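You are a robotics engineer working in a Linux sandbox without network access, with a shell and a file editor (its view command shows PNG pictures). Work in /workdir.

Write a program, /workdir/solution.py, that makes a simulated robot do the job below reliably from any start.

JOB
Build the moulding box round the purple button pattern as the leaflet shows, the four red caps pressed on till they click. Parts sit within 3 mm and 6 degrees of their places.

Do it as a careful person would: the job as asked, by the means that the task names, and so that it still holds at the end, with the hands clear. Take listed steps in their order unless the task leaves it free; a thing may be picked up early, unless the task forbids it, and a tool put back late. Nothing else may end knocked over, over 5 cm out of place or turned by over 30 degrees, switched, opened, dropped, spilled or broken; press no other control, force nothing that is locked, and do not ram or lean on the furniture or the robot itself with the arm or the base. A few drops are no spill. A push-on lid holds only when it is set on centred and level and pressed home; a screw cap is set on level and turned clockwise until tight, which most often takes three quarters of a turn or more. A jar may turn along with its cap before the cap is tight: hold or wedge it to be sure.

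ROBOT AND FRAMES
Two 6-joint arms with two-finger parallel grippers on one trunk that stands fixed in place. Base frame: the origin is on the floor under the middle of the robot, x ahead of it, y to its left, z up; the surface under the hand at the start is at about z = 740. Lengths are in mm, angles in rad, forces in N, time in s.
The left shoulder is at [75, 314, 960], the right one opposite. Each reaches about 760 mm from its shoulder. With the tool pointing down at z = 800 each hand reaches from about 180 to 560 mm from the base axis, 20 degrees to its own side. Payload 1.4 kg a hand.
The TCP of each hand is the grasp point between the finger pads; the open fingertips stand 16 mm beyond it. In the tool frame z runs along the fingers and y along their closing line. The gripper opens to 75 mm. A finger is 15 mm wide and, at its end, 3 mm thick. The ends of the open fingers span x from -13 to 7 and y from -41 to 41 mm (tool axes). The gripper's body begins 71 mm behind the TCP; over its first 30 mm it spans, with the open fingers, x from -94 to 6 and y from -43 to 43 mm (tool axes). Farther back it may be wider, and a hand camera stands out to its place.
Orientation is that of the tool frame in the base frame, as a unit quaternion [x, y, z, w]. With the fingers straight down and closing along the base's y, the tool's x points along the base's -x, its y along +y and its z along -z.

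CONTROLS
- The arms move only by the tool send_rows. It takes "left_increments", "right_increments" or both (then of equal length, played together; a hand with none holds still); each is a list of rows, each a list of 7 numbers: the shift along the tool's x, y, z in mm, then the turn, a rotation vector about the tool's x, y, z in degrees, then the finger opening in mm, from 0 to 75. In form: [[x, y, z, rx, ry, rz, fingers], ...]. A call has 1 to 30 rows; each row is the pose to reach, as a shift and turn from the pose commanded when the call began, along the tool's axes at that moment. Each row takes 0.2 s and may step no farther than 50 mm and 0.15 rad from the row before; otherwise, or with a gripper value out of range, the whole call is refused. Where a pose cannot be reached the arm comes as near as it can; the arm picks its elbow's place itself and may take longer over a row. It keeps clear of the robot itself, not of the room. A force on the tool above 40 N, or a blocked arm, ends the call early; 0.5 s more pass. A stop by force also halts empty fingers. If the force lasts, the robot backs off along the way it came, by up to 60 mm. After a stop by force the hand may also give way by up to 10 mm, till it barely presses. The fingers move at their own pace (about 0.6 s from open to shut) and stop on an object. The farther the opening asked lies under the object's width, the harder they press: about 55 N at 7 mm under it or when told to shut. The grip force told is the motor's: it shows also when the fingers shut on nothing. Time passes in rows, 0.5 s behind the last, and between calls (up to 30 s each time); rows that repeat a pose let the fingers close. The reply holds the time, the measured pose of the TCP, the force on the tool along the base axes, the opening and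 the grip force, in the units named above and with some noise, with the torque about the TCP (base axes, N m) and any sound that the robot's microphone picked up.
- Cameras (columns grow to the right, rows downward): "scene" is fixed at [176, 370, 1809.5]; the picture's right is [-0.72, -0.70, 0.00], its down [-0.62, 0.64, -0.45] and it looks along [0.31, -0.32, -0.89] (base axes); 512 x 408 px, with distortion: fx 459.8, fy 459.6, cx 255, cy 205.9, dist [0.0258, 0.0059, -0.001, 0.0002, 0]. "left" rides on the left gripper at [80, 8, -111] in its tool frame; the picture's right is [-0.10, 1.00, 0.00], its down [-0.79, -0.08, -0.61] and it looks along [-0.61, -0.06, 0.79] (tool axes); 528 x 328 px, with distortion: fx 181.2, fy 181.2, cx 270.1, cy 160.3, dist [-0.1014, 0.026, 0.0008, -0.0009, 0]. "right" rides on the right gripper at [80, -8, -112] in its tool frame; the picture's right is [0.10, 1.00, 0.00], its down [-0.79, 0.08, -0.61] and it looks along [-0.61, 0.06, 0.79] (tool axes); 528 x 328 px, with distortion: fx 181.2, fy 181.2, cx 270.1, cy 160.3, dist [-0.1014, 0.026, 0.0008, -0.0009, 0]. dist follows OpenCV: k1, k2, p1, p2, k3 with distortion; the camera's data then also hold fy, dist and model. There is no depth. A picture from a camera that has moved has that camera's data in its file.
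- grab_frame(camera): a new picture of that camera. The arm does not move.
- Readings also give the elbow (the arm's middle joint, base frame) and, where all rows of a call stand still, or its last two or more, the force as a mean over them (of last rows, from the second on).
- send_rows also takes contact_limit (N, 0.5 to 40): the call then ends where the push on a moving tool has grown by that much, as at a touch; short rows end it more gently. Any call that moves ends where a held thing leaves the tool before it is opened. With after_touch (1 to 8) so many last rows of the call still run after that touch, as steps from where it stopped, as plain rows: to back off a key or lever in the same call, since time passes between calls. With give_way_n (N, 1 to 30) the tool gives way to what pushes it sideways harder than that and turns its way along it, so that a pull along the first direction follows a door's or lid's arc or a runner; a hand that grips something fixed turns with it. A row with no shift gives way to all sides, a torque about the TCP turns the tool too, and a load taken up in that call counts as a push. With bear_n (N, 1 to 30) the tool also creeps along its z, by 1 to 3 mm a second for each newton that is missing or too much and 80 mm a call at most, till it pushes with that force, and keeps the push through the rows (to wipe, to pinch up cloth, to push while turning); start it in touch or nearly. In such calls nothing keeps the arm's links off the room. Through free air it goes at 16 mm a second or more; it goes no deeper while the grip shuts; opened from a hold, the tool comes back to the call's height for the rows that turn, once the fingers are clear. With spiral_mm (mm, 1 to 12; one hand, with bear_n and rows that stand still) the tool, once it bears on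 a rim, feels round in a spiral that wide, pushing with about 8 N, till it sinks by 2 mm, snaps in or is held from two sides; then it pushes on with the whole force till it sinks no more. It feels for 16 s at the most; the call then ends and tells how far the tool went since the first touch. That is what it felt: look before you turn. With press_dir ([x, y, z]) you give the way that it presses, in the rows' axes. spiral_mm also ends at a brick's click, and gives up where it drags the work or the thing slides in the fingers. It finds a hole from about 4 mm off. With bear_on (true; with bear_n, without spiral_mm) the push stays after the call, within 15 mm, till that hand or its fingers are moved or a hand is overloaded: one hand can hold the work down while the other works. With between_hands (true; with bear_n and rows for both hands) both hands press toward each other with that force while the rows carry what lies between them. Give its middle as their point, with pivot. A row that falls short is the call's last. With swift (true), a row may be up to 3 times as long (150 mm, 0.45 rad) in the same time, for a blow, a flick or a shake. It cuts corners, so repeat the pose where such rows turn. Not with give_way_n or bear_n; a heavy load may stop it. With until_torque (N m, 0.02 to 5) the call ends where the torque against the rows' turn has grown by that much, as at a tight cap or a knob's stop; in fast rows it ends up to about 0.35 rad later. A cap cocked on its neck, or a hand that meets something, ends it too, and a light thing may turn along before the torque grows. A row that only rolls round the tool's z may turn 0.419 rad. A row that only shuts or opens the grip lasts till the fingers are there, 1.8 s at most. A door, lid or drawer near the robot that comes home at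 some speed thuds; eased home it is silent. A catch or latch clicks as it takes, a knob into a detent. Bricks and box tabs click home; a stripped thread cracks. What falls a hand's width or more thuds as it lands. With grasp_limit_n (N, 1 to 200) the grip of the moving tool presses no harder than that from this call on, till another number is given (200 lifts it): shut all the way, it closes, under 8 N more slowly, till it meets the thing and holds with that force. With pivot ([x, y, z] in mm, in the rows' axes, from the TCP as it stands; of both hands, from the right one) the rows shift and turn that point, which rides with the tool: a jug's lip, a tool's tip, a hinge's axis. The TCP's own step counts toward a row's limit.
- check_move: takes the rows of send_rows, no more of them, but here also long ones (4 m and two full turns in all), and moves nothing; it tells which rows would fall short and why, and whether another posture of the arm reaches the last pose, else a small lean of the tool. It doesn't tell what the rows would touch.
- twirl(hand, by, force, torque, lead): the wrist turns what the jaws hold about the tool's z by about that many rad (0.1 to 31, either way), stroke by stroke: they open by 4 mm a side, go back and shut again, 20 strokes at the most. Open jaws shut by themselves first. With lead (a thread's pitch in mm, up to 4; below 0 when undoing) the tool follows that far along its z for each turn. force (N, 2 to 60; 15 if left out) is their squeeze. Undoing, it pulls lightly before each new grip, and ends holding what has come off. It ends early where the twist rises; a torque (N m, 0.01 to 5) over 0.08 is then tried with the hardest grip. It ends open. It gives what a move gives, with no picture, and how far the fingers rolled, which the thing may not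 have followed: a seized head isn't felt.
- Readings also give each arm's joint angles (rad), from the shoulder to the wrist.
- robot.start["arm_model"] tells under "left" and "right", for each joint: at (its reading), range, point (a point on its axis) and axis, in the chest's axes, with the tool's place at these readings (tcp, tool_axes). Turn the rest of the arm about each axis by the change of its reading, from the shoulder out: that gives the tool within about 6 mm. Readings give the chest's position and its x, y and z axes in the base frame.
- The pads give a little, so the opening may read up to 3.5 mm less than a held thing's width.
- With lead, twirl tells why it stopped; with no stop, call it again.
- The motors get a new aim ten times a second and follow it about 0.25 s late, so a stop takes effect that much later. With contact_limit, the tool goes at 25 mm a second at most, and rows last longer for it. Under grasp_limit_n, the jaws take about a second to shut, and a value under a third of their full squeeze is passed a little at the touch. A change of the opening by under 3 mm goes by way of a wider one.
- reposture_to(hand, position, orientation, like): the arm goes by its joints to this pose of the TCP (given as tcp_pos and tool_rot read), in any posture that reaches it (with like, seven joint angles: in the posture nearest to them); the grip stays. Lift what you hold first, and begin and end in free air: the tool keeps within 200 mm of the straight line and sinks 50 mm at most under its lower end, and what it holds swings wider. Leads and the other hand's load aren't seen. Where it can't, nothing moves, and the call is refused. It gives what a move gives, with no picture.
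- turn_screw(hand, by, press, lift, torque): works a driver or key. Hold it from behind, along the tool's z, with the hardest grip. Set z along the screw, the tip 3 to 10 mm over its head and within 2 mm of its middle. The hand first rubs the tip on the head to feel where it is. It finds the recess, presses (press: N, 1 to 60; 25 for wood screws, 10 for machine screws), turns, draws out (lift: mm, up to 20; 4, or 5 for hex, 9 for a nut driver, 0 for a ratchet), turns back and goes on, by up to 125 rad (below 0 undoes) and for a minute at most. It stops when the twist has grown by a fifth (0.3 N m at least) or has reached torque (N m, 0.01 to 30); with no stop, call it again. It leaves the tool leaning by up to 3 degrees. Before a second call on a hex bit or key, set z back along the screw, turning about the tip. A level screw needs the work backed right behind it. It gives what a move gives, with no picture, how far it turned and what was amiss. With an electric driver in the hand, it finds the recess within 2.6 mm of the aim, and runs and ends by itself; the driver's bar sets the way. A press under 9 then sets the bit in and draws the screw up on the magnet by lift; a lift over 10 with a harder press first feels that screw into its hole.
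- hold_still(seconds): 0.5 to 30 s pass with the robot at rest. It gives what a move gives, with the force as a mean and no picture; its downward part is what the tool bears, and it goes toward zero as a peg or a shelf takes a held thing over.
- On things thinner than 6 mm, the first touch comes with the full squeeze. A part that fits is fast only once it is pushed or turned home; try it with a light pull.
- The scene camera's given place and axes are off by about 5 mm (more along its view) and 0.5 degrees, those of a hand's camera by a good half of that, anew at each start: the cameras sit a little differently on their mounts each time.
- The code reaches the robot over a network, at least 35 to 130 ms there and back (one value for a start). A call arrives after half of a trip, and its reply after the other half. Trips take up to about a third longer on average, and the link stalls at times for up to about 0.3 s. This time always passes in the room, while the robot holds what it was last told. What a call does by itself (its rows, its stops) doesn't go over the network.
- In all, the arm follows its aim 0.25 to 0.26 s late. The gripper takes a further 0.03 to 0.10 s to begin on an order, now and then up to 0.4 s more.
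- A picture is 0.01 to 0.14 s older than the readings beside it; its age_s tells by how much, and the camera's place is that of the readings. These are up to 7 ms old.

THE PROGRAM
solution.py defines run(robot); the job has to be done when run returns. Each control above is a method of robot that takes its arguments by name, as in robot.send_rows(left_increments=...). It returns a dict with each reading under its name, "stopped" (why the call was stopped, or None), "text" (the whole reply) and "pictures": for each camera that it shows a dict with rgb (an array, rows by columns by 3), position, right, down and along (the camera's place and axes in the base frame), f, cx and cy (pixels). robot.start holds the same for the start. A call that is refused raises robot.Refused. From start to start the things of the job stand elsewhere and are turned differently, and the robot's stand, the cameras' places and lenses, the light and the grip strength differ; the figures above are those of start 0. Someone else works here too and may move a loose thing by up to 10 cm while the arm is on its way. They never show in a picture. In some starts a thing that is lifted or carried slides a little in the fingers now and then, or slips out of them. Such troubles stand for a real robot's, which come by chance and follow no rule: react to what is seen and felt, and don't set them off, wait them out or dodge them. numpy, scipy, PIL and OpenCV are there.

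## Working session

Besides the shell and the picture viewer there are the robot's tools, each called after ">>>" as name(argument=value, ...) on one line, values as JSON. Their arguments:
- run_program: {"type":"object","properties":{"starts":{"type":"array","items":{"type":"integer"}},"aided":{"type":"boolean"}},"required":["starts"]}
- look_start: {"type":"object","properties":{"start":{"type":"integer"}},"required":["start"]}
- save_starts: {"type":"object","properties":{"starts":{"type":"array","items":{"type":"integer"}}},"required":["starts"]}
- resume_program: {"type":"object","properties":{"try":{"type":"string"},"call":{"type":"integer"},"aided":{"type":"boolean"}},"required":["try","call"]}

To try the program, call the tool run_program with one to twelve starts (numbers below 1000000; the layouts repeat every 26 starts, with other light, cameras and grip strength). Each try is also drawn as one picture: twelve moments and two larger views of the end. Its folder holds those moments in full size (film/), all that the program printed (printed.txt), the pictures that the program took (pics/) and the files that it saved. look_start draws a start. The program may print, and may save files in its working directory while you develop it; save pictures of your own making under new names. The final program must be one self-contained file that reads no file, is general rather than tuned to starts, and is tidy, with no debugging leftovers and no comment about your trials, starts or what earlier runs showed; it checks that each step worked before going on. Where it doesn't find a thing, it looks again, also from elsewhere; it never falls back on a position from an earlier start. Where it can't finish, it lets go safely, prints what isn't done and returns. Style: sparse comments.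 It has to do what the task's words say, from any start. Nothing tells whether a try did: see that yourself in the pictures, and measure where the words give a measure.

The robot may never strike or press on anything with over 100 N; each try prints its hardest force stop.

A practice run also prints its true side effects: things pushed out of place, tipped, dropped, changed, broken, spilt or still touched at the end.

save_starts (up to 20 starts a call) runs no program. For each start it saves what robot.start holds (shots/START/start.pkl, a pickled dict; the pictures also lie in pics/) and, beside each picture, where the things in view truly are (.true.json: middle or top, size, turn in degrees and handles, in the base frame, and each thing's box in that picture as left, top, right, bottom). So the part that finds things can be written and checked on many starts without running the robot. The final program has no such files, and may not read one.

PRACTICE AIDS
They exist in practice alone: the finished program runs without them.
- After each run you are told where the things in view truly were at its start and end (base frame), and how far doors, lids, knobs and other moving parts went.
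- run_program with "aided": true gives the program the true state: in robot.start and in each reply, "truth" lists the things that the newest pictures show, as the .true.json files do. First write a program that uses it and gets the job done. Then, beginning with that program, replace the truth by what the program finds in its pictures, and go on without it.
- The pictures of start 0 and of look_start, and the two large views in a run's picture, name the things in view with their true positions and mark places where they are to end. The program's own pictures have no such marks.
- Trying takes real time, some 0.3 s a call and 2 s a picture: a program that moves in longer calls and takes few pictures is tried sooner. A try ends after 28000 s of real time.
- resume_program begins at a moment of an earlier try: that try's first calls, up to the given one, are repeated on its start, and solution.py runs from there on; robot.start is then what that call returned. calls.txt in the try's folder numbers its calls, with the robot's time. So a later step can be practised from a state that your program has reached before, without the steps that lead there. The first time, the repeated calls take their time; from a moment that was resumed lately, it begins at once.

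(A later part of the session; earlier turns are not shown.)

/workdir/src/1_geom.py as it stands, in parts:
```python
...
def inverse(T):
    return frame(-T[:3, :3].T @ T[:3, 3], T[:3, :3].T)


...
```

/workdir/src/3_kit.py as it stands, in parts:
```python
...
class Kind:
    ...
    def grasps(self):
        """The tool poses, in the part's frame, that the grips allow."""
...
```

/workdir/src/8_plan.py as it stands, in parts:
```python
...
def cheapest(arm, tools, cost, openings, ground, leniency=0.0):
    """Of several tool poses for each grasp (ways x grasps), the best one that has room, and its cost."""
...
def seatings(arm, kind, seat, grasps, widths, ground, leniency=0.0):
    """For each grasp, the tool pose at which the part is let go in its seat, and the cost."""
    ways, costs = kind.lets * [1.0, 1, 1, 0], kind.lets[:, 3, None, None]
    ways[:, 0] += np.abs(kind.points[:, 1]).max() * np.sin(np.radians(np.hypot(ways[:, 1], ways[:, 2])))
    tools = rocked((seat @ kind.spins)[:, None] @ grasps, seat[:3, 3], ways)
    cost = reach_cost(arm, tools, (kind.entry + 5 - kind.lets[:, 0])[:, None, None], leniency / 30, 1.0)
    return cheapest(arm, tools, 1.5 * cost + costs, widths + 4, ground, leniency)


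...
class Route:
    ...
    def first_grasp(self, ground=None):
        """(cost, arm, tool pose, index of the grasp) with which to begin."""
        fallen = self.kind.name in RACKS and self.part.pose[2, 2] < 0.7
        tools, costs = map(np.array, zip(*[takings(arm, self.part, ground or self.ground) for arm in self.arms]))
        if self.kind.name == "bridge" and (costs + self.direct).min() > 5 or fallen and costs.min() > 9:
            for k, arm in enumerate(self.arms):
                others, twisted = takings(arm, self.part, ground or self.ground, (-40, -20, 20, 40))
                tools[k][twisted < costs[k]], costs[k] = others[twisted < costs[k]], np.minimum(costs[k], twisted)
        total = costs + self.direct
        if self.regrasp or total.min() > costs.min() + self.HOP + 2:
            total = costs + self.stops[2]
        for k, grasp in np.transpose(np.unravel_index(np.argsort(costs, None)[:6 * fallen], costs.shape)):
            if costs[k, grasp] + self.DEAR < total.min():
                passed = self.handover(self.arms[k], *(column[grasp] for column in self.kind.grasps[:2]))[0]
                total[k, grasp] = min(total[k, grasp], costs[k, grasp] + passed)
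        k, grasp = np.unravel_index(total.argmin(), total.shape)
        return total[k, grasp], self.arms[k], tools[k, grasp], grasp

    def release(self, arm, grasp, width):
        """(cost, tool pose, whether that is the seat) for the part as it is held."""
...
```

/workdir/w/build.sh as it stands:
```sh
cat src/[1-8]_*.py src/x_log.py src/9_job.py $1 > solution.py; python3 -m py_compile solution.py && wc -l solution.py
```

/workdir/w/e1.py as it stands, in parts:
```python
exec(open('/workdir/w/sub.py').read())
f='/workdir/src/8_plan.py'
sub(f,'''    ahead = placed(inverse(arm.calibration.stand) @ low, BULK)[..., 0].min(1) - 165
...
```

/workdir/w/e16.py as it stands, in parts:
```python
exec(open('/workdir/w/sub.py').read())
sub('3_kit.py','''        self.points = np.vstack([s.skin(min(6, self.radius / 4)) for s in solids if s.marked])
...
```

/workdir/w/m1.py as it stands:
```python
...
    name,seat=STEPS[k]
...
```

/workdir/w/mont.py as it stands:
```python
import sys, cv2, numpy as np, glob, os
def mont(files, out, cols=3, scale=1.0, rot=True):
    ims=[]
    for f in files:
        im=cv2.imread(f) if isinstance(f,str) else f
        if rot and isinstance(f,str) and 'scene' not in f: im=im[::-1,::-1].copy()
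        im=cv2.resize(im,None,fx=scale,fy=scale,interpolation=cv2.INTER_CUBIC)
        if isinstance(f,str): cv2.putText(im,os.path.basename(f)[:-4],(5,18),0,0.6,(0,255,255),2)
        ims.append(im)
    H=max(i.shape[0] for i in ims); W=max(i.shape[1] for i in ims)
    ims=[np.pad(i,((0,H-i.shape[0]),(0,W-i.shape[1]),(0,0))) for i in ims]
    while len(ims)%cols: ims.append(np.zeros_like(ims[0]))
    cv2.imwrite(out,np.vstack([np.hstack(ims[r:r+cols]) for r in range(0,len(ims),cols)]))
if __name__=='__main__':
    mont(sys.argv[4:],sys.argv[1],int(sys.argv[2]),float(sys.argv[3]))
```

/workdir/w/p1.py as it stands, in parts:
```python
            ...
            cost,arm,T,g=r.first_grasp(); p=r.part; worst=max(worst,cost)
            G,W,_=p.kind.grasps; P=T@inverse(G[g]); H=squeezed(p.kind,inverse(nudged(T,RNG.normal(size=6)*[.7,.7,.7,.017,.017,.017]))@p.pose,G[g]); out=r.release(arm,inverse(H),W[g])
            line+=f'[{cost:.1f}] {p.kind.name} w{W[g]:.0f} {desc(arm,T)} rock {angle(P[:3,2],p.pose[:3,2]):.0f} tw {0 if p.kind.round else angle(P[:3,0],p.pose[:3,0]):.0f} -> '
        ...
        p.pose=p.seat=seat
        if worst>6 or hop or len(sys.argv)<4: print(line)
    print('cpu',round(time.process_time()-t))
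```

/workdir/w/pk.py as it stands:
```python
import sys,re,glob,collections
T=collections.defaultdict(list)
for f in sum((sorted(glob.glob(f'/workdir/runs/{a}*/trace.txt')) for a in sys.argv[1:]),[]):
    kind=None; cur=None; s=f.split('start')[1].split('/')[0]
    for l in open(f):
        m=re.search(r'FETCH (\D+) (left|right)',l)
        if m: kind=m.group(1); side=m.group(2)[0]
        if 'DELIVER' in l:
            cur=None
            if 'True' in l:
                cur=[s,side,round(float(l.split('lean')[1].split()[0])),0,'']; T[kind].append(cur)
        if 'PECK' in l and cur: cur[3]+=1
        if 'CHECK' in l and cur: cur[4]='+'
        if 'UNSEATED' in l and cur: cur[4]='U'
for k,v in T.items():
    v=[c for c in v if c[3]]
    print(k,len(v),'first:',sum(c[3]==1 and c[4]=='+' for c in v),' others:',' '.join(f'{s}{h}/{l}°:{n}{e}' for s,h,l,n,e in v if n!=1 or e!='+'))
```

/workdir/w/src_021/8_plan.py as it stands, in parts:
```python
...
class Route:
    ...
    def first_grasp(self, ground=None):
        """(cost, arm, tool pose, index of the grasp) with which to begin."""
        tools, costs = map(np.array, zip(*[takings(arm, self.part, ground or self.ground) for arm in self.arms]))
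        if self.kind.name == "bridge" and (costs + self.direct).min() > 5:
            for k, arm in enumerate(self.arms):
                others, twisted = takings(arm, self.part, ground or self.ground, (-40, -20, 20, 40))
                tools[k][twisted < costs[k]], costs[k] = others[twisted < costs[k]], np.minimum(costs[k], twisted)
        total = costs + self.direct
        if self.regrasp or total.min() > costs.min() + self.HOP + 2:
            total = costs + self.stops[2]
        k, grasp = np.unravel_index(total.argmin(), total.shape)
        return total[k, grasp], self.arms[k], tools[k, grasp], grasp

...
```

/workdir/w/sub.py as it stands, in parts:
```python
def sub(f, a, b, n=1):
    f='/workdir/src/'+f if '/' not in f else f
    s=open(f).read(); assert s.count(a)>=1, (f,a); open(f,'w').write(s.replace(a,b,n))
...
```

```bash
cd /workdir; python3 - <<'E'
s=open('w/p1.py').read()
s=s.replace("G,W,_=p.kind.grasps;","G,W=p.kind.grasps[:2];")
s=s.replace("out=r.release(arm,inverse(H),W[g])","out=r.release(arm,inverse(H),W[g]); out=out[1:] if np.isfinite(out[0]) else None")
s=s.replace("        if worst>6 or hop or len(sys.argv)<4: print(line)","        if worst>6 or hop or len(sys.argv)<4 or 'wall' in name: print(line,flush=True)")
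open('w/p1.py','w').write(s)
E
cat w/dev.py | head -30; (timeout 570 python3 -u w/p1.py 18 24 1 3 8 10 11 > /tmp/p1a.txt 2>&1 &  timeout 570 python3 -u w/p1.py 0 12 15 20 4 13 6 > /tmp/p1b.txt 2>&1; wait); cat /tmp/p1a.txt /tmp/p1b.txt | cut -c1-220
```

```text
import pickle, sys, time, glob, json, os
sys.path.insert(0,'/workdir/w')
for f in sorted(glob.glob('/workdir/src/[1-9x]*_*.py'), key=lambda f: f.replace('x_log', '8x')):
    if '/ex' not in f: exec(compile(open(f).read(),f,'exec'))
np.set_printoptions(precision=2,suppress=True,linewidth=200)
def shots(run):
    L=pickle.load(open(f'/workdir/runs/{run}/log.pkl','rb')); out=[]
    K={h:Kinematics(L[0]['arm_model'][h],L[0]['chest position']) for h in SIDES}
    mount={h:inverse(K[h].pose(K[h].joints_of(L[0],h)))@Picture(L[0]['pictures'][h]).read for h in SIDES}
    for r in L:
        if 'time_s' in r: last=r
        for c,d in r['pictures'].items():
            p=Picture(d); p.cam=c; p.reply=last; p.tag=r['tag']; p.truth=r.get('truth'); p.data=d
            if c!='scene': p.width=last[c+'_width']; p.mount=mount[c]; p.kin=K[c]; p.q=K[c].joints_of(last,c); p.qc=r.get('qc',{}).get(c)
            out.append(p)
    return out
def overlay(p,bodies,s=3,at=None,half=60,gamma=0.8,flip=True):
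    E=Edges(p,bodies,2); off,ok=E.find(p,2)
    im=cv2.resize((255*(np.clip(p.raw,0,255)/255)**gamma).astype(np.uint8)[:,:,::-1],None,fx=s,fy=s,interpolation=cv2.INTER_CUBIC)
    for i,(u,t) in enumerate(zip(E.uv,E.tangent)):
        c=(0,255,0) if ok[i] and abs(off[i])<0.7 else (0,0,255)
        a,b=((u+0.5+k*0.5*t)*s-0.5 for k in (-1,1))
        cv2.line(im,tuple(int(v*16) for v in a),tuple(int(v*16) for v in b),c,1,cv2.LINE_AA,4)
    if at is not None: im=cv2.getRectSubPix(im,(2*half*s,2*half*s),tuple(float(round(v)) for v in p.pixels(np.array(at,float))*s))
    return im[::-1,::-1].copy() if flip and p.size[0]>520 else im
from mont import mont
LAY=pickle.load(open('/workdir/w/layouts.pkl','rb'))
def origin_of(th): return np.array(min([t['centre'] for t in th if 'notched' in t['name']]))-[30,245,24]
def kind_of(name):
    n=name.split()
== layout 18 [615. -70. 749.]
pattern      [21.5] pattern w54 r lean 36 bend 0.65 j4 0.35 j5 0.53 rock 0 tw 0 -> r lean 36 bend 0.55 j4 -0.63 j5 -1.71 PARK [ -50. -220.    0.] 90 tilt 0
             [17.4] pattern w54 r lean 0 bend 0.62 j4 0.00 j5 -1.46 rock 0 tw 0 -> r lean 0 bend 0.77 j4 -0.00 j5 -1.76 PARK [ -50. -235.   -0.] 105 tilt 0
             [12.9] pattern w54 r lean 36 bend 0.88 j4 0.62 j5 1.43 rock 0 tw 0 -> r lean 38 bend 0.60 j4 -0.55 j5 -1.25 up 6 tilt 12
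cone         [11.4] cone w16 l lean 0 bend 1.08 j4 0.00 j5 1.44 rock 0 tw 0 -> l lean 0 bend 1.00 j4 -0.00 j5 0.88 PARK [-155.  185.    0.] -61 tilt 0
             [4.9] cone w16 r lean 36 bend 0.94 j4 0.31 j5 0.45 rock 0 tw 0 -> r lean 35 bend 0.89 j4 -0.22 j5 -0.33 up -0 tilt 0
notched wall [18.1] notched wall w46 l lean 60 bend 1.49 j4 0.16 j5 0.09 rock 0 tw 0 -> l lean 60 bend 0.53 j4 0.49 j5 0.35 up 16 tilt 2
notched wall [5.7] notched wall w46 l lean 48 bend 0.77 j4 0.12 j5 0.10 rock 0 tw 0 -> l lean 48 bend 0.95 j4 0.49 j5 0.50 up 16 tilt 0
short wall   [8.7] short wall w6 r lean 49 bend 0.57 j4 -0.48 j5 -0.78 rock 14 tw 0 -> r lean 48 bend 1.33 j4 0.26 j5 0.24 up 16 tilt 0
short wall   [5.4] short wall w6 l lean 48 bend 0.65 j4 -0.83 j5 -1.53 rock 4 tw 0 -> l lean 46 bend 0.74 j4 0.41 j5 0.44 up 16 tilt 0
cap          [6.0] cap w28 r lean 48 bend 1.77 j4 -0.22 j5 -0.21 rock 0 tw 0 -> r lean 52 bend 0.64 j4 0.10 j5 0.08 up 1 tilt 5
bridge       [9.0] bridge w30 r lean 48 bend 0.60 j4 0.23 j5 0.21 rock 0 tw 40 -> r lean 48 bend 1.08 j4 0.34 j5 0.33 up -0 tilt 0
cpu 60
== layout 24 [565. -20. 749.]
pattern      [6.5] pattern w54 l lean 42 bend 1.03 j4 0.72 j5 1.81 rock 0 tw 0 -> l lean 43 bend 0.72 j4 -0.59 j5 -1.02 up 4 tilt 8
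notched wall [5.7] notched wall w46 l lean 48 bend 1.58 j4 0.06 j5 0.06 rock 0 tw 0 -> l lean 48 bend 0.84 j4 0.40 j5 0.39 up 16 tilt 0
notched wall [4.5] notched wall w46 l lean 36 bend 0.85 j4 0.04 j5 0.05 rock 0 tw 0 -> l lean 34 bend 1.11 j4 0.34 j5 0.54 up 16 tilt 0
short wall   [5.6] short wall w6 l lean 48 bend 1.28 j4 -0.83 j5 -1.77 rock 0 tw 0 -> l lean 47 bend 0.72 j4 0.56 j5 0.61 up 16 tilt 0
short wall   [1.7] short wall w6 l lean 30 bend 0.93 j4 -0.52 j5 -1.51 rock 0 tw 0 -> l lean 31 bend 0.81 j4 0.25 j5 0.45 up 0 tilt 0
cpu 41
== layout 1 [615.  80. 749.]
pattern      [10.0] pattern w54 l lean 36 bend 2.13 j4 0.12 j5 0.16 rock 0 tw 0 -> l lean 39 bend 0.63 j4 -0.57 j5 -1.27 up 6 tilt 12
cone         [10.2] cone w16 r lean 42 bend 1.76 j4 -0.69 j5 -1.15 rock 0 tw 0 -> r lean 42 bend 0.64 j4 -0.01 j5 -0.01 up 2 tilt 0
notched wall [5.7] notched wall w46 l lean 48 bend 1.27 j4 -0.10 j5 -0.09 rock 0 tw 0 -> l lean 47 bend 0.82 j4 0.25 j5 0.24 up 16 tilt 0
notched wall [5.6] notched wall w46 l lean 48 bend 0.84 j4 0.02 j5 0.02 rock 0 tw 0 -> l lean 47 bend 1.24 j4 0.41 j5 0.41 up 16 tilt 0
short wall   [4.8] short wall w6 l lean 48 bend 0.90 j4 0.83 j5 1.78 rock 0 tw 0 -> l lean 47 bend 0.71 j4 0.40 j5 0.40 up 16 tilt 0
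short wall   [3.5] short wall w6 l lean 30 bend 0.58 j4 0.53 j5 1.63 rock 5 tw 0 -> l lean 30 bend 0.72 j4 0.14 j5 0.26 up 0 tilt 0
bridge       [7.9] bridge w30 r lean 48 bend 1.27 j4 0.41 j5 0.40 rock 0 tw 0 -> r lean 48 bend 0.56 j4 0.46 j5 0.57 up 1 tilt 5
cpu 40
== layout 3 [515. -70. 749.]
notched wall [5.6] notched wall w46 l lean 48 bend 1.79 j4 0.16 j5 0.15 rock 0 tw 0 -> l lean 49 bend 0.93 j4 0.49 j5 0.50 up 16 tilt 0
notched wall [3.7] notched wall w46 l lean 24 bend 0.76 j4 0.07 j5 0.15 rock 0 tw 0 -> l lean 25 bend 0.86 j4 0.28 j5 0.68 up 16 tilt 0
short wall   [3.0] short wall w6 r lean 36 bend 0.65 j4 -0.41 j5 -0.64 rock 0 tw 0 -> r lean 37 bend 1.62 j4 0.25 j5 0.33 up 8 tilt 0
short wall   [1.4] short wall w6 l lean 30 bend 1.29 j4 -0.51 j5 -1.37 rock 0 tw 0 -> l lean 30 bend 0.90 j4 0.30 j5 0.57 up 0 tilt 0
cpu 39
== layout 8 [565. 130. 749.]
notched wall [4.5] notched wall w46 l lean 36 bend 1.21 j4 -0.14 j5 -0.19 rock 0 tw 0 -> l lean 37 bend 1.00 j4 0.16 j5 0.21 up 16 tilt 0
notched wall [4.5] notched wall w46 l lean 36 bend 0.85 j4 -0.04 j5 -0.05 rock 0 tw 0 -> l lean 38 bend 1.44 j4 0.30 j5 0.41 up 16 tilt 0
short wall   [1.4] short wall w6 l lean 30 bend 1.36 j4 0.52 j5 1.50 rock 0 tw 0 -> l lean 30 bend 0.87 j4 0.24 j5 0.42 up 0 tilt 0
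short wall   [0.5] short wall w6 l lean 18 bend 0.91 j4 0.31 j5 1.43 rock 0 tw 0 -> l lean 17 bend 0.81 j4 0.06 j5 0.19 up 0 tilt 0
bridge       [7.0] bridge w30 r lean 54 bend 0.77 j4 -0.92 j5 -1.28 rock 0 tw 0 -> r lean 53 bend 0.71 j4 0.61 j5 0.65 up 1 tilt 5
cpu 39
== layout 10 [515. 130. 749.]
notched wall [3.3] notched wall w6 l lean 24 bend 0.85 j4 0.42 j5 -1.49 rock 0 tw 0 -> l lean 25 bend 0.72 j4 -0.43 j5 1.69 up 16 tilt 2
notched wall [2.5] notched wall w6 l lean 9 bend 0.62 j4 -0.01 j5 -1.63 rock 9 tw 0 -> l lean 1 bend 1.07 j4 -0.02 j5 -1.09 up 0 tilt 0
short wall   [0.5] short wall w6 l lean 18 bend 1.54 j4 -0.30 j5 -1.82 rock 0 tw 0 -> l lean 18 bend 0.84 j4 0.15 j5 0.47 up 0 tilt 0
short wall   [0.2] short wall w6 l lean 12 bend 1.23 j4 -0.21 j5 -1.73 rock 0 tw 0 -> l lean 12 bend 1.02 j4 0.04 j5 0.21 up -0 tilt 0
cpu 38
== layout 11 [465. -20. 749.]
notched wall [3.4] notched wall w6 l lean 36 bend 1.23 j4 -0.63 j5 -1.58 rock 0 tw 0 -> l lean 36 bend 0.74 j4 -0.55 j5 -0.99 up 8 tilt 0
notched wall [0.4] notched wall w6 l lean 12 bend 0.70 j4 -0.21 j5 -1.40 rock 0 tw 0 -> l lean 12 bend 0.94 j4 -0.15 j5 -0.82 up 0 tilt 0
short wall   [2.2] short wall w6 l lean 36 bend 1.89 j4 -0.63 j5 -1.54 rock 0 tw 0 -> l lean 36 bend 0.84 j4 0.46 j5 0.75 up 8 tilt 0
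short wall   [0.2] short wall w6 l lean 12 bend 1.54 j4 -0.20 j5 -1.35 rock 0 tw 0 -> l lean 14 bend 1.01 j4 0.13 j5 0.54 up -0 tilt 0
cpu 40
== layout 0 [515.  30. 749.]
pattern      [11.0] pattern w54 l lean 30 bend 2.31 j4 0.03 j5 0.04 rock 0 tw 0 -> l lean 30 bend 0.68 j4 0.04 j5 0.06 PARK [ -65. -175.    0.] 135 tilt 0
             [3.1] pattern w54 r lean 42 bend 1.58 j4 0.71 j5 1.29 rock 0 tw 0 -> r lean 44 bend 0.88 j4 -0.65 j5 -0.94 up -0 tilt 0
cone         [9.1] cone w16 l lean 24 bend 1.47 j4 -0.12 j5 -0.27 rock 0 tw 0 -> l lean 28 bend 0.84 j4 -0.22 j5 -0.43 up 1 tilt 5
notched wall [4.2] notched wall w46 l lean 30 bend 1.44 j4 -0.02 j5 -0.03 rock 0 tw 0 -> l lean 30 bend 0.83 j4 0.23 j5 0.41 up 16 tilt 0
notched wall [2.6] notched wall w6 l lean 15 bend 0.63 j4 -0.20 j5 -1.51 rock 9 tw 0 -> l lean 11 bend 0.85 j4 -0.16 j5 -0.96 up 0 tilt 0
short wall   [2.3] short wall w6 l lean 36 bend 1.60 j4 -0.62 j5 -1.68 rock 0 tw 0 -> l lean 34 bend 0.77 j4 0.37 j5 0.61 up 0 tilt 0
short wall   [0.4] short wall w6 l lean 18 bend 1.29 j4 -0.31 j5 -1.54 rock 0 tw 0 -> l lean 16 bend 0.92 j4 0.12 j5 0.41 up -0 tilt 0
cpu 50
== layout 12 [565.  80. 749.]
notched wall [4.6] notched wall w46 l lean 36 bend 1.28 j4 -0.08 j5 -0.11 rock 0 tw 0 -> l lean 35 bend 0.81 j4 0.20 j5 0.29 up 16 tilt 0
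notched wall [4.5] notched wall w46 l lean 36 bend 0.86 j4 0.02 j5 0.02 rock 0 tw 0 -> l lean 35 bend 1.22 j4 0.33 j5 0.50 up 16 tilt 0
short wall   [2.3] short wall w6 l lean 36 bend 1.22 j4 -0.61 j5 -1.84 rock 0 tw 0 -> l lean 35 bend 0.78 j4 0.32 j5 0.49 up 8 tilt 0
short wall   [0.7] short wall w6 l lean 24 bend 0.92 j4 0.42 j5 1.58 rock 0 tw 0 -> l lean 23 bend 0.90 j4 0.12 j5 0.28 up 0 tilt 0
bridge       [12.7] bridge w30 r lean 54 bend 0.55 j4 -0.74 j5 -0.84 rock 6 tw 40 -> r lean 51 bend 0.70 j4 0.57 j5 0.54 up -0 tilt 0
cpu 38
== layout 15 [465.  30. 749.]
notched wall [1.7] notched wall w6 l lean 30 bend 1.21 j4 -0.52 j5 -1.64 rock 0 tw 0 -> l lean 30 bend 0.77 j4 -0.46 j5 -1.06 up 0 tilt 0
notched wall [0.1] notched wall w6 l lean 0 bend 0.75 j4 0.00 j5 1.53 rock 0 tw 0 -> l lean 1 bend 0.95 j4 -0.01 j5 -0.85 up 0 tilt 0
short wall   [0.8] short wall w6 l lean 24 bend 1.87 j4 -0.42 j5 -1.59 rock 0 tw 0 -> l lean 25 bend 0.88 j4 0.29 j5 0.69 up 0 tilt 0
short wall   [0.1] short wall w6 l lean 6 bend 1.56 j4 -0.10 j5 -1.44 rock 0 tw 0 -> l lean 6 bend 0.94 j4 0.04 j5 0.44 up 0 tilt 0
cpu 45
== layout 20 [515. -20. 749.]
notched wall [4.8] notched wall w46 l lean 36 bend 1.58 j4 0.05 j5 0.07 rock 0 tw 0 -> l lean 35 bend 0.75 j4 0.31 j5 0.48 up 16 tilt 0
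notched wall [3.0] notched wall w6 l lean 26 bend 0.64 j4 -0.40 j5 -1.48 rock 9 tw 0 -> l lean 24 bend 0.89 j4 -0.33 j5 -0.91 up 0 tilt 0
short wall   [3.9] short wall w6 l lean 48 bend 1.61 j4 -0.83 j5 -1.68 rock 0 tw 0 -> l lean 49 bend 0.90 j4 0.59 j5 0.63 up 16 tilt 0
short wall   [0.7] short wall w6 l lean 24 bend 1.29 j4 -0.42 j5 -1.46 rock 0 tw 0 -> l lean 25 bend 1.00 j4 0.22 j5 0.50 up 0 tilt 0
cpu 37
== layout 4 [565. -20. 749.]
pattern      [6.5] pattern w54 l lean 42 bend 1.51 j4 -0.59 j5 -0.84 rock 0 tw 0 -> l lean 41 bend 0.69 j4 -0.57 j5 -1.02 up 4 tilt 8
cone         [3.5] notched wall w46 l lean 36 bend 0.85 j4 0.04 j5 0.05 rock 0 tw 0 -> l lean 36 bend 0.80 j4 0.09 j5 0.12 PARK [ 90. 200.   0.] -90 tilt 0
             [7.9] cone w16 l lean 42 bend 0.68 j4 -0.26 j5 -0.31 rock 0 tw 0 -> l lean 42 bend 0.76 j4 -0.18 j5 -0.20 up 2 tilt 0
notched wall [5.7] notched wall w46 l lean 48 bend 1.58 j4 0.06 j5 0.06 rock 0 tw 0 -> l lean 50 bend 0.89 j4 0.42 j5 0.38 up 16 tilt 0
notched wall [4.5] notched wall w46 l lean 36 bend 0.80 j4 0.09 j5 0.12 rock 0 tw 0 -> l lean 37 bend 1.18 j4 0.37 j5 0.53 up 16 tilt 0
short wall   [5.5] short wall w6 l lean 48 bend 1.28 j4 -0.83 j5 -1.77 rock 0 tw 0 -> l lean 49 bend 0.77 j4 0.57 j5 0.60 up 16 tilt 0
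short wall   [1.7] short wall w6 l lean 30 bend 0.93 j4 -0.52 j5 -1.51 rock 0 tw 0 -> l lean 29 bend 0.74 j4 0.24 j5 0.45 up -0 tilt 0
cpu 38
== layout 13 [515. -70. 749.]
notched wall [5.6] notched wall w46 l lean 48 bend 1.79 j4 0.16 j5 0.15 rock 0 tw 0 -> l lean 48 bend 0.91 j4 0.49 j5 0.50 up 16 tilt 0
notched wall [3.7] notched wall w46 l lean 24 bend 0.76 j4 0.07 j5 0.15 rock 0 tw 0 -> l lean 24 bend 0.84 j4 0.28 j5 0.68 up 16 tilt 0
short wall   [3.0] short wall w6 r lean 36 bend 0.65 j4 -0.41 j5 -0.64 rock 0 tw 0 -> r lean 35 bend 1.56 j4 0.23 j5 0.34 up 8 tilt 0
short wall   [1.4] short wall w6 l lean 30 bend 1.29 j4 -0.51 j5 -1.37 rock 0 tw 0 -> l lean 30 bend 0.91 j4 0.31 j5 0.57 up 0 tilt 0
cpu 41
== layout 6 [615.  80. 749.]
pattern      [10.0] pattern w54 l lean 36 bend 2.07 j4 -0.01 j5 -0.02 rock 0 tw 0 -> l lean 38 bend 0.62 j4 -0.55 j5 -1.26 up 6 tilt 12
cone         [10.2] cone w16 r lean 42 bend 0.94 j4 0.73 j5 1.51 rock 0 tw 0 -> r lean 42 bend 0.58 j4 -0.13 j5 -0.15 up 2 tilt 0
notched wall [5.7] notched wall w46 l lean 48 bend 1.27 j4 -0.10 j5 -0.09 rock 0 tw 0 -> l lean 49 bend 0.86 j4 0.26 j5 0.23 up 16 tilt 0
notched wall [5.6] notched wall w46 l lean 48 bend 0.84 j4 0.02 j5 0.02 rock 0 tw 0 -> l lean 47 bend 1.25 j4 0.41 j5 0.41 up 16 tilt 0
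short wall   [4.8] short wall w6 l lean 48 bend 0.90 j4 0.83 j5 1.78 rock 0 tw 0 -> l lean 48 bend 0.73 j4 0.40 j5 0.39 up 16 tilt 0
short wall   [3.5] short wall w6 l lean 30 bend 0.58 j4 0.53 j5 1.63 rock 5 tw 0 -> l lean 31 bend 0.77 j4 0.15 j5 0.25 up 0 tilt 0
bridge       [7.1] bridge w30 r lean 54 bend 1.41 j4 -0.91 j5 -1.21 rock 0 tw 0 -> r lean 54 bend 0.78 j4 0.53 j5 0.54 up 1 tilt 5
cpu 42
```

```bash
cd /workdir; cat w/sub.py; python3 - <<'E'
exec(open('w/sub.py').read())
sub('src/8_plan.py','''    return cheapest(arm, tools, 1.5 * cost + costs, widths + 4, ground, leniency)''','''    too_flat = (np.maximum(tools[..., 2, 2] + 0.62, 0) / 0.06) ** 2
    return cheapest(arm, tools, 1.5 * cost + costs + too_flat, widths + 4, ground, leniency)''')
sub('src/8_plan.py','''(costs + self.direct).min() > 5 or fallen and costs.min() > 9:''','''(costs + self.direct).min() > 5:''')
E
grep -n "too_flat\|fallen" src/8_plan.py; grep -c SLID runs/02[01]*/trace.txt; grep -h -B3 "SLID\|DROPPED" runs/021*/trace.txt | cut -c1-150 | grep -E "SLID|DROPPED"
```

```text
def sub(f, a, b, n=1):
    f='/workdir/src/'+f if '/' not in f else f
    s=open(f).read(); assert s.count(a)>=1, (f,a); open(f,'w').write(s.replace(a,b,n))
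def between(f, a, b, new):
    f='/workdir/src/'+f if '/' not in f else f
    s=open(f).read(); i=s.index(a); j=s.index(b,i) if b else len(s); open(f,'w').write(s[:i]+new+s[j:])
103:    too_flat = (np.maximum(tools[..., 2, 2] + 0.62, 0) / 0.06) ** 2
104:    return cheapest(arm, tools, 1.5 * cost + costs + too_flat, widths + 4, ground, leniency)
164:    A wall that has fallen flat can't be stood up by one hand, so it is passed to the other in the air.
200:        fallen = self.kind.name in RACKS and self.part.pose[2, 2] < 0.7
209:        for k, grasp in np.transpose(np.unravel_index(np.argsort(costs, None)[:6 * fallen], costs.shape)):
runs/020_start59/trace.txt:0
runs/021_start53/trace.txt:0
runs/021_start54/trace.txt:0
runs/021_start56/trace.txt:0
runs/021_start60/trace.txt:0
runs/021_start61/trace.txt:1
runs/021_start64/trace.txt:0
runs/021_start70/trace.txt:6
runs/021_start71/trace.txt:0
runs/021_start74/trace.txt:0
runs/021_start75/trace.txt:0
runs/021_start76/trace.txt:0
runs/021_start85/trace.txt:0
[408 718s] SLID [ 6.   -5.82  0.44 -1.48 -0.05  0.06]
[209 366s] DROPPED notched wall [ 92.33 203.96  82.71]
[271 566s] DROPPED notched wall [ 45.76  88.63 169.95]
[335 678s] SLID [ -3.09  -0.37 -20.26   0.08   3.32   0.64]
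[338 682s] SLID [ 2.49  0.06 19.94  0.11 -1.56 -0.74]
[358 706s] SLID [-4.05 -0.87 -8.62 -2.18 11.67  0.28]
[361 715s] SLID [  1.86   1.54   9.66   2.53 -12.1    3.01]
[384 747s] SLID [ -2.63  -0.19 -17.54  -2.14   5.15  -0.18]
[389 758s] SLID [-0.57 -0.04 17.96  1.92 -5.46  0.19]
[669 1614s] DROPPED notched wall [ 35.76 314.3   81.33]
```

```bash
cd /workdir; cat w/m1.py; python3 w/m1.py; sh w/build.sh; free -m; cat /sys/fs/cgroup/memory.events 2>/dev/null
```

```text
import resource
rss('start')
import numpy, cv2; rss('np cv'); import scipy.spatial.transform; rss('scipy')
exec(open('/workdir/w/dev.py').read()); rss('code')
for st,k in (('0_25',0),('6_367',6),('7_435',7)):
    job=restore(f'runs/021_start76/state_{st}.pkl'); rss('restored')
    name,seat=STEPS[k]
    parts=[p for p in job.bench.parts if p.kind.name==name and p.seat is None]
    r=next_route(job.arms,job.bench,parts,seat); rss('route')
    r.stops; rss('stops')
start 10 10
np cv 42 43
scipy 77 77
code 84 84
restored 177 154
route 201 187
stops 201 187
restored 266 245
route 267 239
stops 267 239
restored 267 264
route 367 345
stops 367 345
2417 solution.py
               total        used        free      shared  buff/cache   available
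Mem:            3987         395        3498          13         324        3591
Swap:              0           0           0
```

>>> run_program(starts=[96,102,78,81,83,84,88,91,94])

```text
start 96: the program ran to its end; ended at 1537 s after 943 calls; force stops 0; side effects: none; picture: runs/023_start96/film.png
truly, at the start (base frame, mm): purple button pattern middle [452.0, 155.0, 758.0], turned 18.0 degrees; green locating cone middle [512.0, 245.0, 759.0], turned -9.0 degrees; notched mould wall middle [645.0, 175.0, 773.0], turned -90.0 degrees; short mould wall middle [525.0, 175.0, 773.0], turned -90.0 degrees; green locating cone middle [504.0, -63.0, 759.0], turned -115.0 degrees; notched mould wall middle [705.0, 175.0, 773.0], turned -90.0 degrees; short mould wall middle [585.0, 175.0, 773.0], turned -90.0 degrees; grey sprue bridge middle [703.0, -460.0, 755.0], turned 21.0 degrees; yellow sprue pin middle [492.0, -310.0, 784.0], turned 57.0 degrees; red post cap middle [551.0, -378.0, 756.0], turned 6.0 degrees; red post cap middle [537.0, -212.0, 756.0], turned -167.0 degrees; red post cap middle [702.0, -318.0, 756.0], turned -40.0 degrees; red post cap middle [409.0, -245.0, 753.0], turned 8.0 degrees
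truly, at the end (base frame, mm): purple button pattern middle [616.0, -69.0, 773.0], turned -90.0 degrees; green locating cone middle [615.0, -123.0, 779.0], turned -110.0 degrees; notched mould wall middle [667.0, -70.0, 793.0], turned -90.0 degrees; short mould wall middle [615.0, -137.0, 793.0], turned 180.0 degrees; notched mould wall middle [563.0, -70.0, 793.0], turned -90.0 degrees; short mould wall middle [616.0, -1.0, 793.0], turned 0.0 degrees; grey sprue bridge middle [617.0, -70.0, 816.0], turned 90.0 degrees; yellow sprue pin middle [617.0, -69.0, 816.0], turned 56.0 degrees; red post cap middle [668.0, -2.0, 824.0], turned -32.0 degrees; red post cap middle [667.0, -138.0, 824.0], turned 108.0 degrees; red post cap middle [564.0, -1.0, 824.0], turned -36.0 degrees; red post cap middle [563.0, -137.0, 824.0], turned -75.0 degrees
The moulding box is built.
cpu 285 calls 943

start 102: the program ran to its end; ended at 992 s after 623 calls; force stops 0; side effects: none; picture: runs/023_start102/film.png
truly, at the start (base frame, mm): purple button pattern middle [416.0, 28.0, 758.0], turned 52.0 degrees; green locating cone middle [430.0, 184.0, 759.0], turned -20.0 degrees; notched mould wall middle [595.0, 225.0, 773.0], turned -90.0 degrees; short mould wall middle [475.0, 225.0, 773.0], turned -90.0 degrees; green locating cone middle [569.0, -220.0, 759.0], turned -18.0 degrees; notched mould wall middle [655.0, 225.0, 773.0], turned -90.0 degrees; short mould wall middle [535.0, 225.0, 773.0], turned -90.0 degrees; grey sprue bridge middle [619.0, -404.0, 755.0], turned -13.0 degrees; yellow sprue pin middle [411.0, -96.0, 784.0], turned -176.0 degrees; red post cap middle [535.0, -287.0, 756.0], turned 5.0 degrees; red post cap middle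 [506.0, -366.0, 756.0], turned -161.0 degrees; red post cap middle [528.0, -238.0, 756.0], turned 21.0 degrees; red post cap middle [436.0, -296.0, 756.0], turned 1.0 degrees
truly, at the end (base frame, mm): purple button pattern middle [565.0, -19.0, 773.0], turned -90.0 degrees; green locating cone middle [565.0, 35.0, 779.0], turned -160.0 degrees; notched mould wall middle [617.0, -19.0, 793.0], turned -90.0 degrees; short mould wall middle [566.0, -88.0, 793.0], turned 0.0 degrees; green locating cone middle [565.0, -73.0, 779.0], turned -11.0 degrees; notched mould wall middle [513.0, -19.0, 793.0], turned -90.0 degrees; short mould wall middle [565.0, 49.0, 793.0], turned 0.0 degrees; grey sprue bridge middle [564.0, -19.0, 815.0], turned -90.0 degrees; yellow sprue pin middle [564.0, -18.0, 815.0], turned -116.0 degrees; red post cap middle [513.0, 49.0, 824.0], turned -42.0 degrees; red post cap middle [617.0, 49.0, 824.0], turned 149.0 degrees; red post cap middle [513.0, -87.0, 824.0], turned -121.0 degrees; red post cap middle [617.0, -87.0, 824.0], turned 68.0 degrees
The moulding box is built.
cpu 176 calls 623

start 78: the program ran to its end; ended at 1071 s after 726 calls; force stops 0; side effects: none; picture: runs/023_start78/film.png
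truly, at the start (base frame, mm): purple button pattern middle [369.0, 282.0, 758.0], turned 179.0 degrees; green locating cone middle [517.0, 275.0, 759.0], turned -149.0 degrees; notched mould wall middle [545.0, 275.0, 773.0], turned -90.0 degrees; short mould wall middle [425.0, 275.0, 773.0], turned -90.0 degrees; green locating cone middle [322.0, 135.0, 759.0], turned -106.0 degrees; notched mould wall middle [605.0, 275.0, 773.0], turned -90.0 degrees; short mould wall middle [485.0, 275.0, 773.0], turned -90.0 degrees; grey sprue bridge middle [370.0, -242.0, 759.0], turned -23.0 degrees; yellow sprue pin middle [521.0, -179.0, 784.0], turned -17.0 degrees; red post cap middle [569.0, -320.0, 756.0], turned -137.0 degrees; red post cap middle [323.0, 30.0, 756.0], turned -59.0 degrees; red post cap middle [605.0, -122.0, 756.0], turned -31.0 degrees; red post cap middle [351.0, -27.0, 756.0], turned -139.0 degrees; slotted mould base middle [515.0, 30.0, 786.0], turned -90.0 degrees; mould work board middle [580.0, 30.0, 757.0], turned -90.0 degrees
truly, at the end (base frame, mm): purple button pattern middle [516.0, 31.0, 773.0], turned -89.0 degrees; short mould wall middle [515.0, -37.0, 793.0], turned 180.0 degrees; notched mould wall middle [464.0, 30.0, 793.0], turned -90.0 degrees; short mould wall middle [515.0, 99.0, 793.0], turned -180.0 degrees; grey sprue bridge middle [515.0, 30.0, 816.0], turned -90.0 degrees; yellow sprue pin middle [515.0, 31.0, 816.0], turned -82.0 degrees; red post cap middle [568.0, -37.0, 824.0], turned -92.0 degrees; red post cap middle [568.0, 99.0, 824.0], turned 13.0 degrees; red post cap middle [464.0, -37.0, 824.0], turned 51.0 degrees; red post cap middle [464.0, 99.0, 824.0], turned -122.0 degrees
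The moulding box is built.
cpu 200 calls 726

start 81: the program ran to its end; ended at 815 s after 509 calls; force stops 0; side effects: none; picture: runs/023_start81/film.png
truly, at the start (base frame, mm): purple button pattern middle [328.0, -49.0, 758.0], turned -4.0 degrees; green locating cone middle [381.0, 55.0, 759.0], turned 152.0 degrees; notched mould wall middle [545.0, 175.0, 773.0], turned -90.0 degrees; short mould wall middle [425.0, 175.0, 773.0], turned -90.0 degrees; green locating cone middle [606.0, -194.0, 759.0], turned 150.0 degrees; notched mould wall middle [605.0, 175.0, 773.0], turned -90.0 degrees; short mould wall middle [485.0, 175.0, 773.0], turned -90.0 degrees; grey sprue bridge middle [383.0, -427.0, 759.0], turned -114.0 degrees; yellow sprue pin middle [556.0, -327.0, 784.0], turned 97.0 degrees; red post cap middle [472.0, -216.0, 756.0], turned 95.0 degrees; red post cap middle [387.0, -206.0, 756.0], turned -86.0 degrees; red post cap middle [486.0, -285.0, 756.0], turned 104.0 degrees; red post cap middle [621.0, -320.0, 756.0], turned 98.0 degrees; slotted mould base middle [515.0, -70.0, 786.0], turned -90.0 degrees; mould work board middle [580.0, -70.0, 757.0], turned -90.0 degrees; mould leaflet middle [744.0, -70.0, 882.0], turned -90.0 degrees
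truly, at the end (base frame, mm): purple button pattern middle [515.0, -70.0, 773.0], turned -90.0 degrees; notched mould wall middle [567.0, -70.0, 793.0], turned -90.0 degrees; short mould wall middle [516.0, -137.0, 793.0], turned -180.0 degrees; notched mould wall middle [463.0, -70.0, 793.0], turned -90.0 degrees; short mould wall middle [516.0, -1.0, 793.0], turned 0.0 degrees; grey sprue bridge middle [514.0, -71.0, 816.0], turned -90.0 degrees; yellow sprue pin middle [515.0, -71.0, 816.0], turned 118.0 degrees; red post cap middle [567.0, -2.0, 824.0], turned -167.0 degrees; red post cap middle [567.0, -138.0, 824.0], turned -105.0 degrees; red post cap middle [463.0, -1.0, 824.0], turned 129.0 degrees; red post cap middle [463.0, -137.0, 824.0], turned 121.0 degrees
The moulding box is built.
cpu 144 calls 509

start 83: the program ran to its end; ended at 833 s after 521 calls; force stops 0; side effects: none; picture: runs/023_start83/film.png
truly, at the start (base frame, mm): purple button pattern middle [412.0, 2.0, 758.0], turned -170.0 degrees; green locating cone middle [454.0, 306.0, 759.0], turned 57.0 degrees; notched mould wall middle [595.0, 225.0, 773.0], turned -90.0 degrees; short mould wall middle [475.0, 225.0, 773.0], turned -90.0 degrees; green locating cone middle [456.0, 102.0, 759.0], turned -162.0 degrees; notched mould wall middle [655.0, 225.0, 773.0], turned -90.0 degrees; short mould wall middle [535.0, 225.0, 773.0], turned -90.0 degrees; grey sprue bridge middle [629.0, -287.0, 759.0], turned 143.0 degrees; yellow sprue pin middle [662.0, -184.0, 784.0], turned 65.0 degrees; red post cap middle [557.0, -160.0, 756.0], turned -167.0 degrees; red post cap middle [498.0, -193.0, 756.0], turned 171.0 degrees; red post cap middle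 [403.0, -95.0, 756.0], turned 48.0 degrees; red post cap middle [388.0, -153.0, 756.0], turned -118.0 degrees; slotted mould base middle [565.0, -20.0, 786.0], turned -90.0 degrees; mould work board middle [630.0, -20.0, 757.0], turned -90.0 degrees
truly, at the end (base frame, mm): purple button pattern middle [565.0, -20.0, 773.0], turned -90.0 degrees; green locating cone middle [566.0, 34.0, 779.0], turned 32.0 degrees; notched mould wall middle [617.0, -20.0, 793.0], turned -90.0 degrees; short mould wall middle [565.0, -87.0, 793.0], turned 0.0 degrees; green locating cone middle [565.0, -72.0, 779.0], turned -87.0 degrees; notched mould wall middle [513.0, -20.0, 793.0], turned -90.0 degrees; short mould wall middle [566.0, 49.0, 793.0], turned 0.0 degrees; grey sprue bridge middle [565.0, -20.0, 815.0], turned 90.0 degrees; yellow sprue pin middle [565.0, -20.0, 816.0], turned 112.0 degrees; red post cap middle [617.0, -87.0, 824.0], turned 149.0 degrees; red post cap middle [513.0, -87.0, 824.0], turned 130.0 degrees; red post cap middle [617.0, 49.0, 824.0], turned 129.0 degrees; red post cap middle [513.0, 49.0, 824.0], turned -64.0 degrees
The moulding box is built.
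cpu 148 calls 521

start 84: the program ran to its end; ended at 1131 s after 764 calls; force stops 0; side effects: none; picture: runs/023_start84/film.png
truly, at the start (base frame, mm): purple button pattern middle [463.0, 287.0, 758.0], turned -3.0 degrees; green locating cone middle [439.0, 108.0, 759.0], turned 90.0 degrees; notched mould wall middle [645.0, 325.0, 773.0], turned -90.0 degrees; short mould wall middle [525.0, 325.0, 773.0], turned -90.0 degrees; green locating cone middle [542.0, -201.0, 759.0], turned 94.0 degrees; notched mould wall middle [705.0, 325.0, 773.0], turned -90.0 degrees; short mould wall middle [585.0, 325.0, 773.0], turned -90.0 degrees; grey sprue bridge middle [546.0, -288.0, 755.0], turned 152.0 degrees; yellow sprue pin middle [624.0, -224.0, 784.0], turned 173.0 degrees; red post cap middle [406.0, 54.0, 753.0], turned 88.0 degrees; red post cap middle [435.0, -275.0, 756.0], turned -115.0 degrees; red post cap middle [656.0, -297.0, 753.0], turned -151.0 degrees; red post cap middle [483.0, 107.0, 756.0], turned -143.0 degrees
truly, at the end (base frame, mm): purple button pattern middle [615.0, 80.0, 773.0], turned -90.0 degrees; green locating cone middle [615.0, 134.0, 779.0], turned 107.0 degrees; notched mould wall middle [667.0, 80.0, 793.0], turned -90.0 degrees; short mould wall middle [614.0, 13.0, 793.0], turned 0.0 degrees; green locating cone middle [614.0, 27.0, 779.0], turned 133.0 degrees; notched mould wall middle [563.0, 80.0, 793.0], turned -90.0 degrees; short mould wall middle [615.0, 149.0, 793.0], turned -180.0 degrees; grey sprue bridge middle [616.0, 80.0, 816.0], turned 90.0 degrees; yellow sprue pin middle [617.0, 80.0, 816.0], turned -112.0 degrees; red post cap middle [667.0, 12.0, 824.0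], turned -143.0 degrees; red post cap middle [563.0, 12.0, 824.0], turned -170.0 degrees; red post cap middle [563.0, 148.0, 824.0], turned -54.0 degrees; red post cap middle [667.0, 148.0, 824.0], turned -128.0 degrees
The moulding box is built.
cpu 197 calls 764

start 88: the program ran to its end; ended at 1397 s after 905 calls; force stops 0; side effects: none; picture: runs/023_start88/film.png
truly, at the start (base frame, mm): purple button pattern middle [336.0, 285.0, 758.0], turned -177.0 degrees; green locating cone middle [399.0, 84.0, 759.0], turned -99.0 degrees; notched mould wall middle [545.0, 375.0, 773.0], turned -90.0 degrees; short mould wall middle [425.0, 375.0, 773.0], turned -90.0 degrees; green locating cone middle [324.0, 207.0, 759.0], turned -88.0 degrees; notched mould wall middle [605.0, 375.0, 773.0], turned -90.0 degrees; short mould wall middle [485.0, 375.0, 773.0], turned -90.0 degrees; grey sprue bridge middle [629.0, -212.0, 759.0], turned 106.0 degrees; yellow sprue pin middle [362.0, -45.0, 784.0], turned -145.0 degrees; red post cap middle [306.0, 162.0, 752.0], turned -151.0 degrees; red post cap middle [308.0, 69.0, 753.0], turned -85.0 degrees; red post cap middle [498.0, -6.0, 756.0], turned -13.0 degrees; red post cap middle [466.0, -104.0, 756.0], turned -156.0 degrees; slotted mould base middle [515.0, 130.0, 786.0], turned -90.0 degrees; mould work board middle [580.0, 130.0, 757.0], turned -90.0 degrees
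truly, at the end (base frame, mm): purple button pattern middle [515.0, 131.0, 773.0], turned -90.0 degrees; green locating cone middle [516.0, 77.0, 779.0], turned -94.0 degrees; notched mould wall middle [567.0, 131.0, 793.0], turned -90.0 degrees; short mould wall middle [515.0, 63.0, 793.0], turned -180.0 degrees; green locating cone middle [515.0, 184.0, 779.0], turned -108.0 degrees; notched mould wall middle [463.0, 130.0, 793.0], turned 90.0 degrees; short mould wall middle [515.0, 199.0, 793.0], turned -180.0 degrees; grey sprue bridge middle [514.0, 130.0, 816.0], turned 90.0 degrees; yellow sprue pin middle [514.0, 130.0, 816.0], turned -123.0 degrees; red post cap middle [463.0, 198.0, 824.0], turned 68.0 degrees; red post cap middle [567.0, 199.0, 824.0], turned 67.0 degrees; red post cap middle [463.0, 62.0, 824.0], turned -69.0 degrees; red post cap middle [567.0, 63.0, 824.0], turned -99.0 degrees
The moulding box is built.
cpu 229 calls 905

start 91: the program ran to its end; ended at 907 s after 571 calls; force stops 0; side effects: none; picture: runs/023_start91/film.png
truly, at the start (base frame, mm): purple button pattern middle [365.0, 57.0, 758.0], turned -73.0 degrees; green locating cone middle [298.0, -78.0, 750.0], turned -178.0 degrees; notched mould wall middle [545.0, 175.0, 773.0], turned -90.0 degrees; short mould wall middle [425.0, 175.0, 773.0], turned -90.0 degrees; green locating cone middle [447.0, -213.0, 759.0], turned -102.0 degrees; notched mould wall middle [605.0, 175.0, 773.0], turned -90.0 degrees; short mould wall middle [485.0, 175.0, 773.0], turned -90.0 degrees; grey sprue bridge middle [621.0, -392.0, 759.0], turned 150.0 degrees; yellow sprue pin middle [537.0, -231.0, 784.0], turned -46.0 degrees; red post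 cap middle [319.0, -174.0, 756.0], turned -62.0 degrees; red post cap middle [477.0, -343.0, 756.0], turned -55.0 degrees; red post cap middle [481.0, -287.0, 756.0], turned 59.0 degrees; red post cap middle [364.0, -435.0, 756.0], turned 82.0 degrees; slotted mould base middle [515.0, -70.0, 786.0], turned -90.0 degrees; mould work board middle [580.0, -70.0, 757.0], turned -90.0 degrees; mould leaflet middle [744.0, -70.0, 882.0], turned -90.0 degrees
truly, at the end (base frame, mm): purple button pattern middle [515.0, -71.0, 773.0], turned -90.0 degrees; notched mould wall middle [567.0, -71.0, 793.0], turned -90.0 degrees; short mould wall middle [516.0, -138.0, 793.0], turned -180.0 degrees; notched mould wall middle [463.0, -71.0, 793.0], turned -90.0 degrees; short mould wall middle [515.0, -2.0, 793.0], turned 0.0 degrees; grey sprue bridge middle [514.0, -71.0, 815.0], turned 90.0 degrees; yellow sprue pin middle [513.0, -71.0, 815.0], turned -137.0 degrees; red post cap middle [567.0, -138.0, 824.0], turned 174.0 degrees; red post cap middle [567.0, -2.0, 824.0], turned -108.0 degrees; red post cap middle [463.0, -139.0, 824.0], turned 52.0 degrees; red post cap middle [463.0, -3.0, 824.0], turned -49.0 degrees
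The moulding box is built.
cpu 161 calls 571

start 94: the program ran to its end; ended at 894 s after 591 calls; force stops 0; side effects: none; picture: runs/023_start94/film.png
truly, at the start (base frame, mm): purple button pattern middle [385.0, 44.0, 758.0], turned -80.0 degrees; green locating cone middle [402.0, 338.0, 759.0], turned -7.0 degrees; notched mould wall middle [595.0, 325.0, 773.0], turned -90.0 degrees; short mould wall middle [475.0, 325.0, 773.0], turned -90.0 degrees; green locating cone middle [368.0, 285.0, 759.0], turned -82.0 degrees; notched mould wall middle [655.0, 325.0, 773.0], turned -90.0 degrees; short mould wall middle [535.0, 325.0, 773.0], turned -90.0 degrees; grey sprue bridge middle [647.0, -180.0, 759.0], turned 75.0 degrees; yellow sprue pin middle [436.0, -279.0, 784.0], turned -159.0 degrees; red post cap middle [439.0, -211.0, 756.0], turned 9.0 degrees; red post cap middle [609.0, -324.0, 747.0], turned 107.0 degrees; red post cap middle [545.0, -131.0, 756.0], turned -11.0 degrees; red post cap middle [444.0, 134.0, 756.0], turned 22.0 degrees; slotted mould base middle [565.0, 80.0, 786.0], turned -90.0 degrees; mould work board middle [630.0, 80.0, 757.0], turned -90.0 degrees
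truly, at the end (base frame, mm): purple button pattern middle [565.0, 79.0, 773.0], turned -90.0 degrees; green locating cone middle [565.0, 26.0, 779.0], turned -157.0 degrees; notched mould wall middle [617.0, 79.0, 793.0], turned -90.0 degrees; short mould wall middle [565.0, 11.0, 793.0], turned 180.0 degrees; green locating cone middle [565.0, 133.0, 779.0], turned 72.0 degrees; notched mould wall middle [513.0, 79.0, 793.0], turned -90.0 degrees; short mould wall middle [565.0, 147.0, 793.0], turned -180.0 degrees; grey sprue bridge middle [564.0, 79.0, 815.0], turned 90.0 degrees; yellow sprue pin middle [565.0, 79.0, 816.0], turned -44.0 degrees; red post cap middle [513.0, 147.0, 824.0], turned -27.0 degrees; red post cap middle [617.0, 11.0, 824.0], turned 115.0 degrees; red post cap middle [513.0, 11.0, 824.0], turned 29.0 degrees; red post cap middle [617.0, 147.0, 824.0], turned 43.0 degrees
The moulding box is built.
cpu 164 calls 591
```

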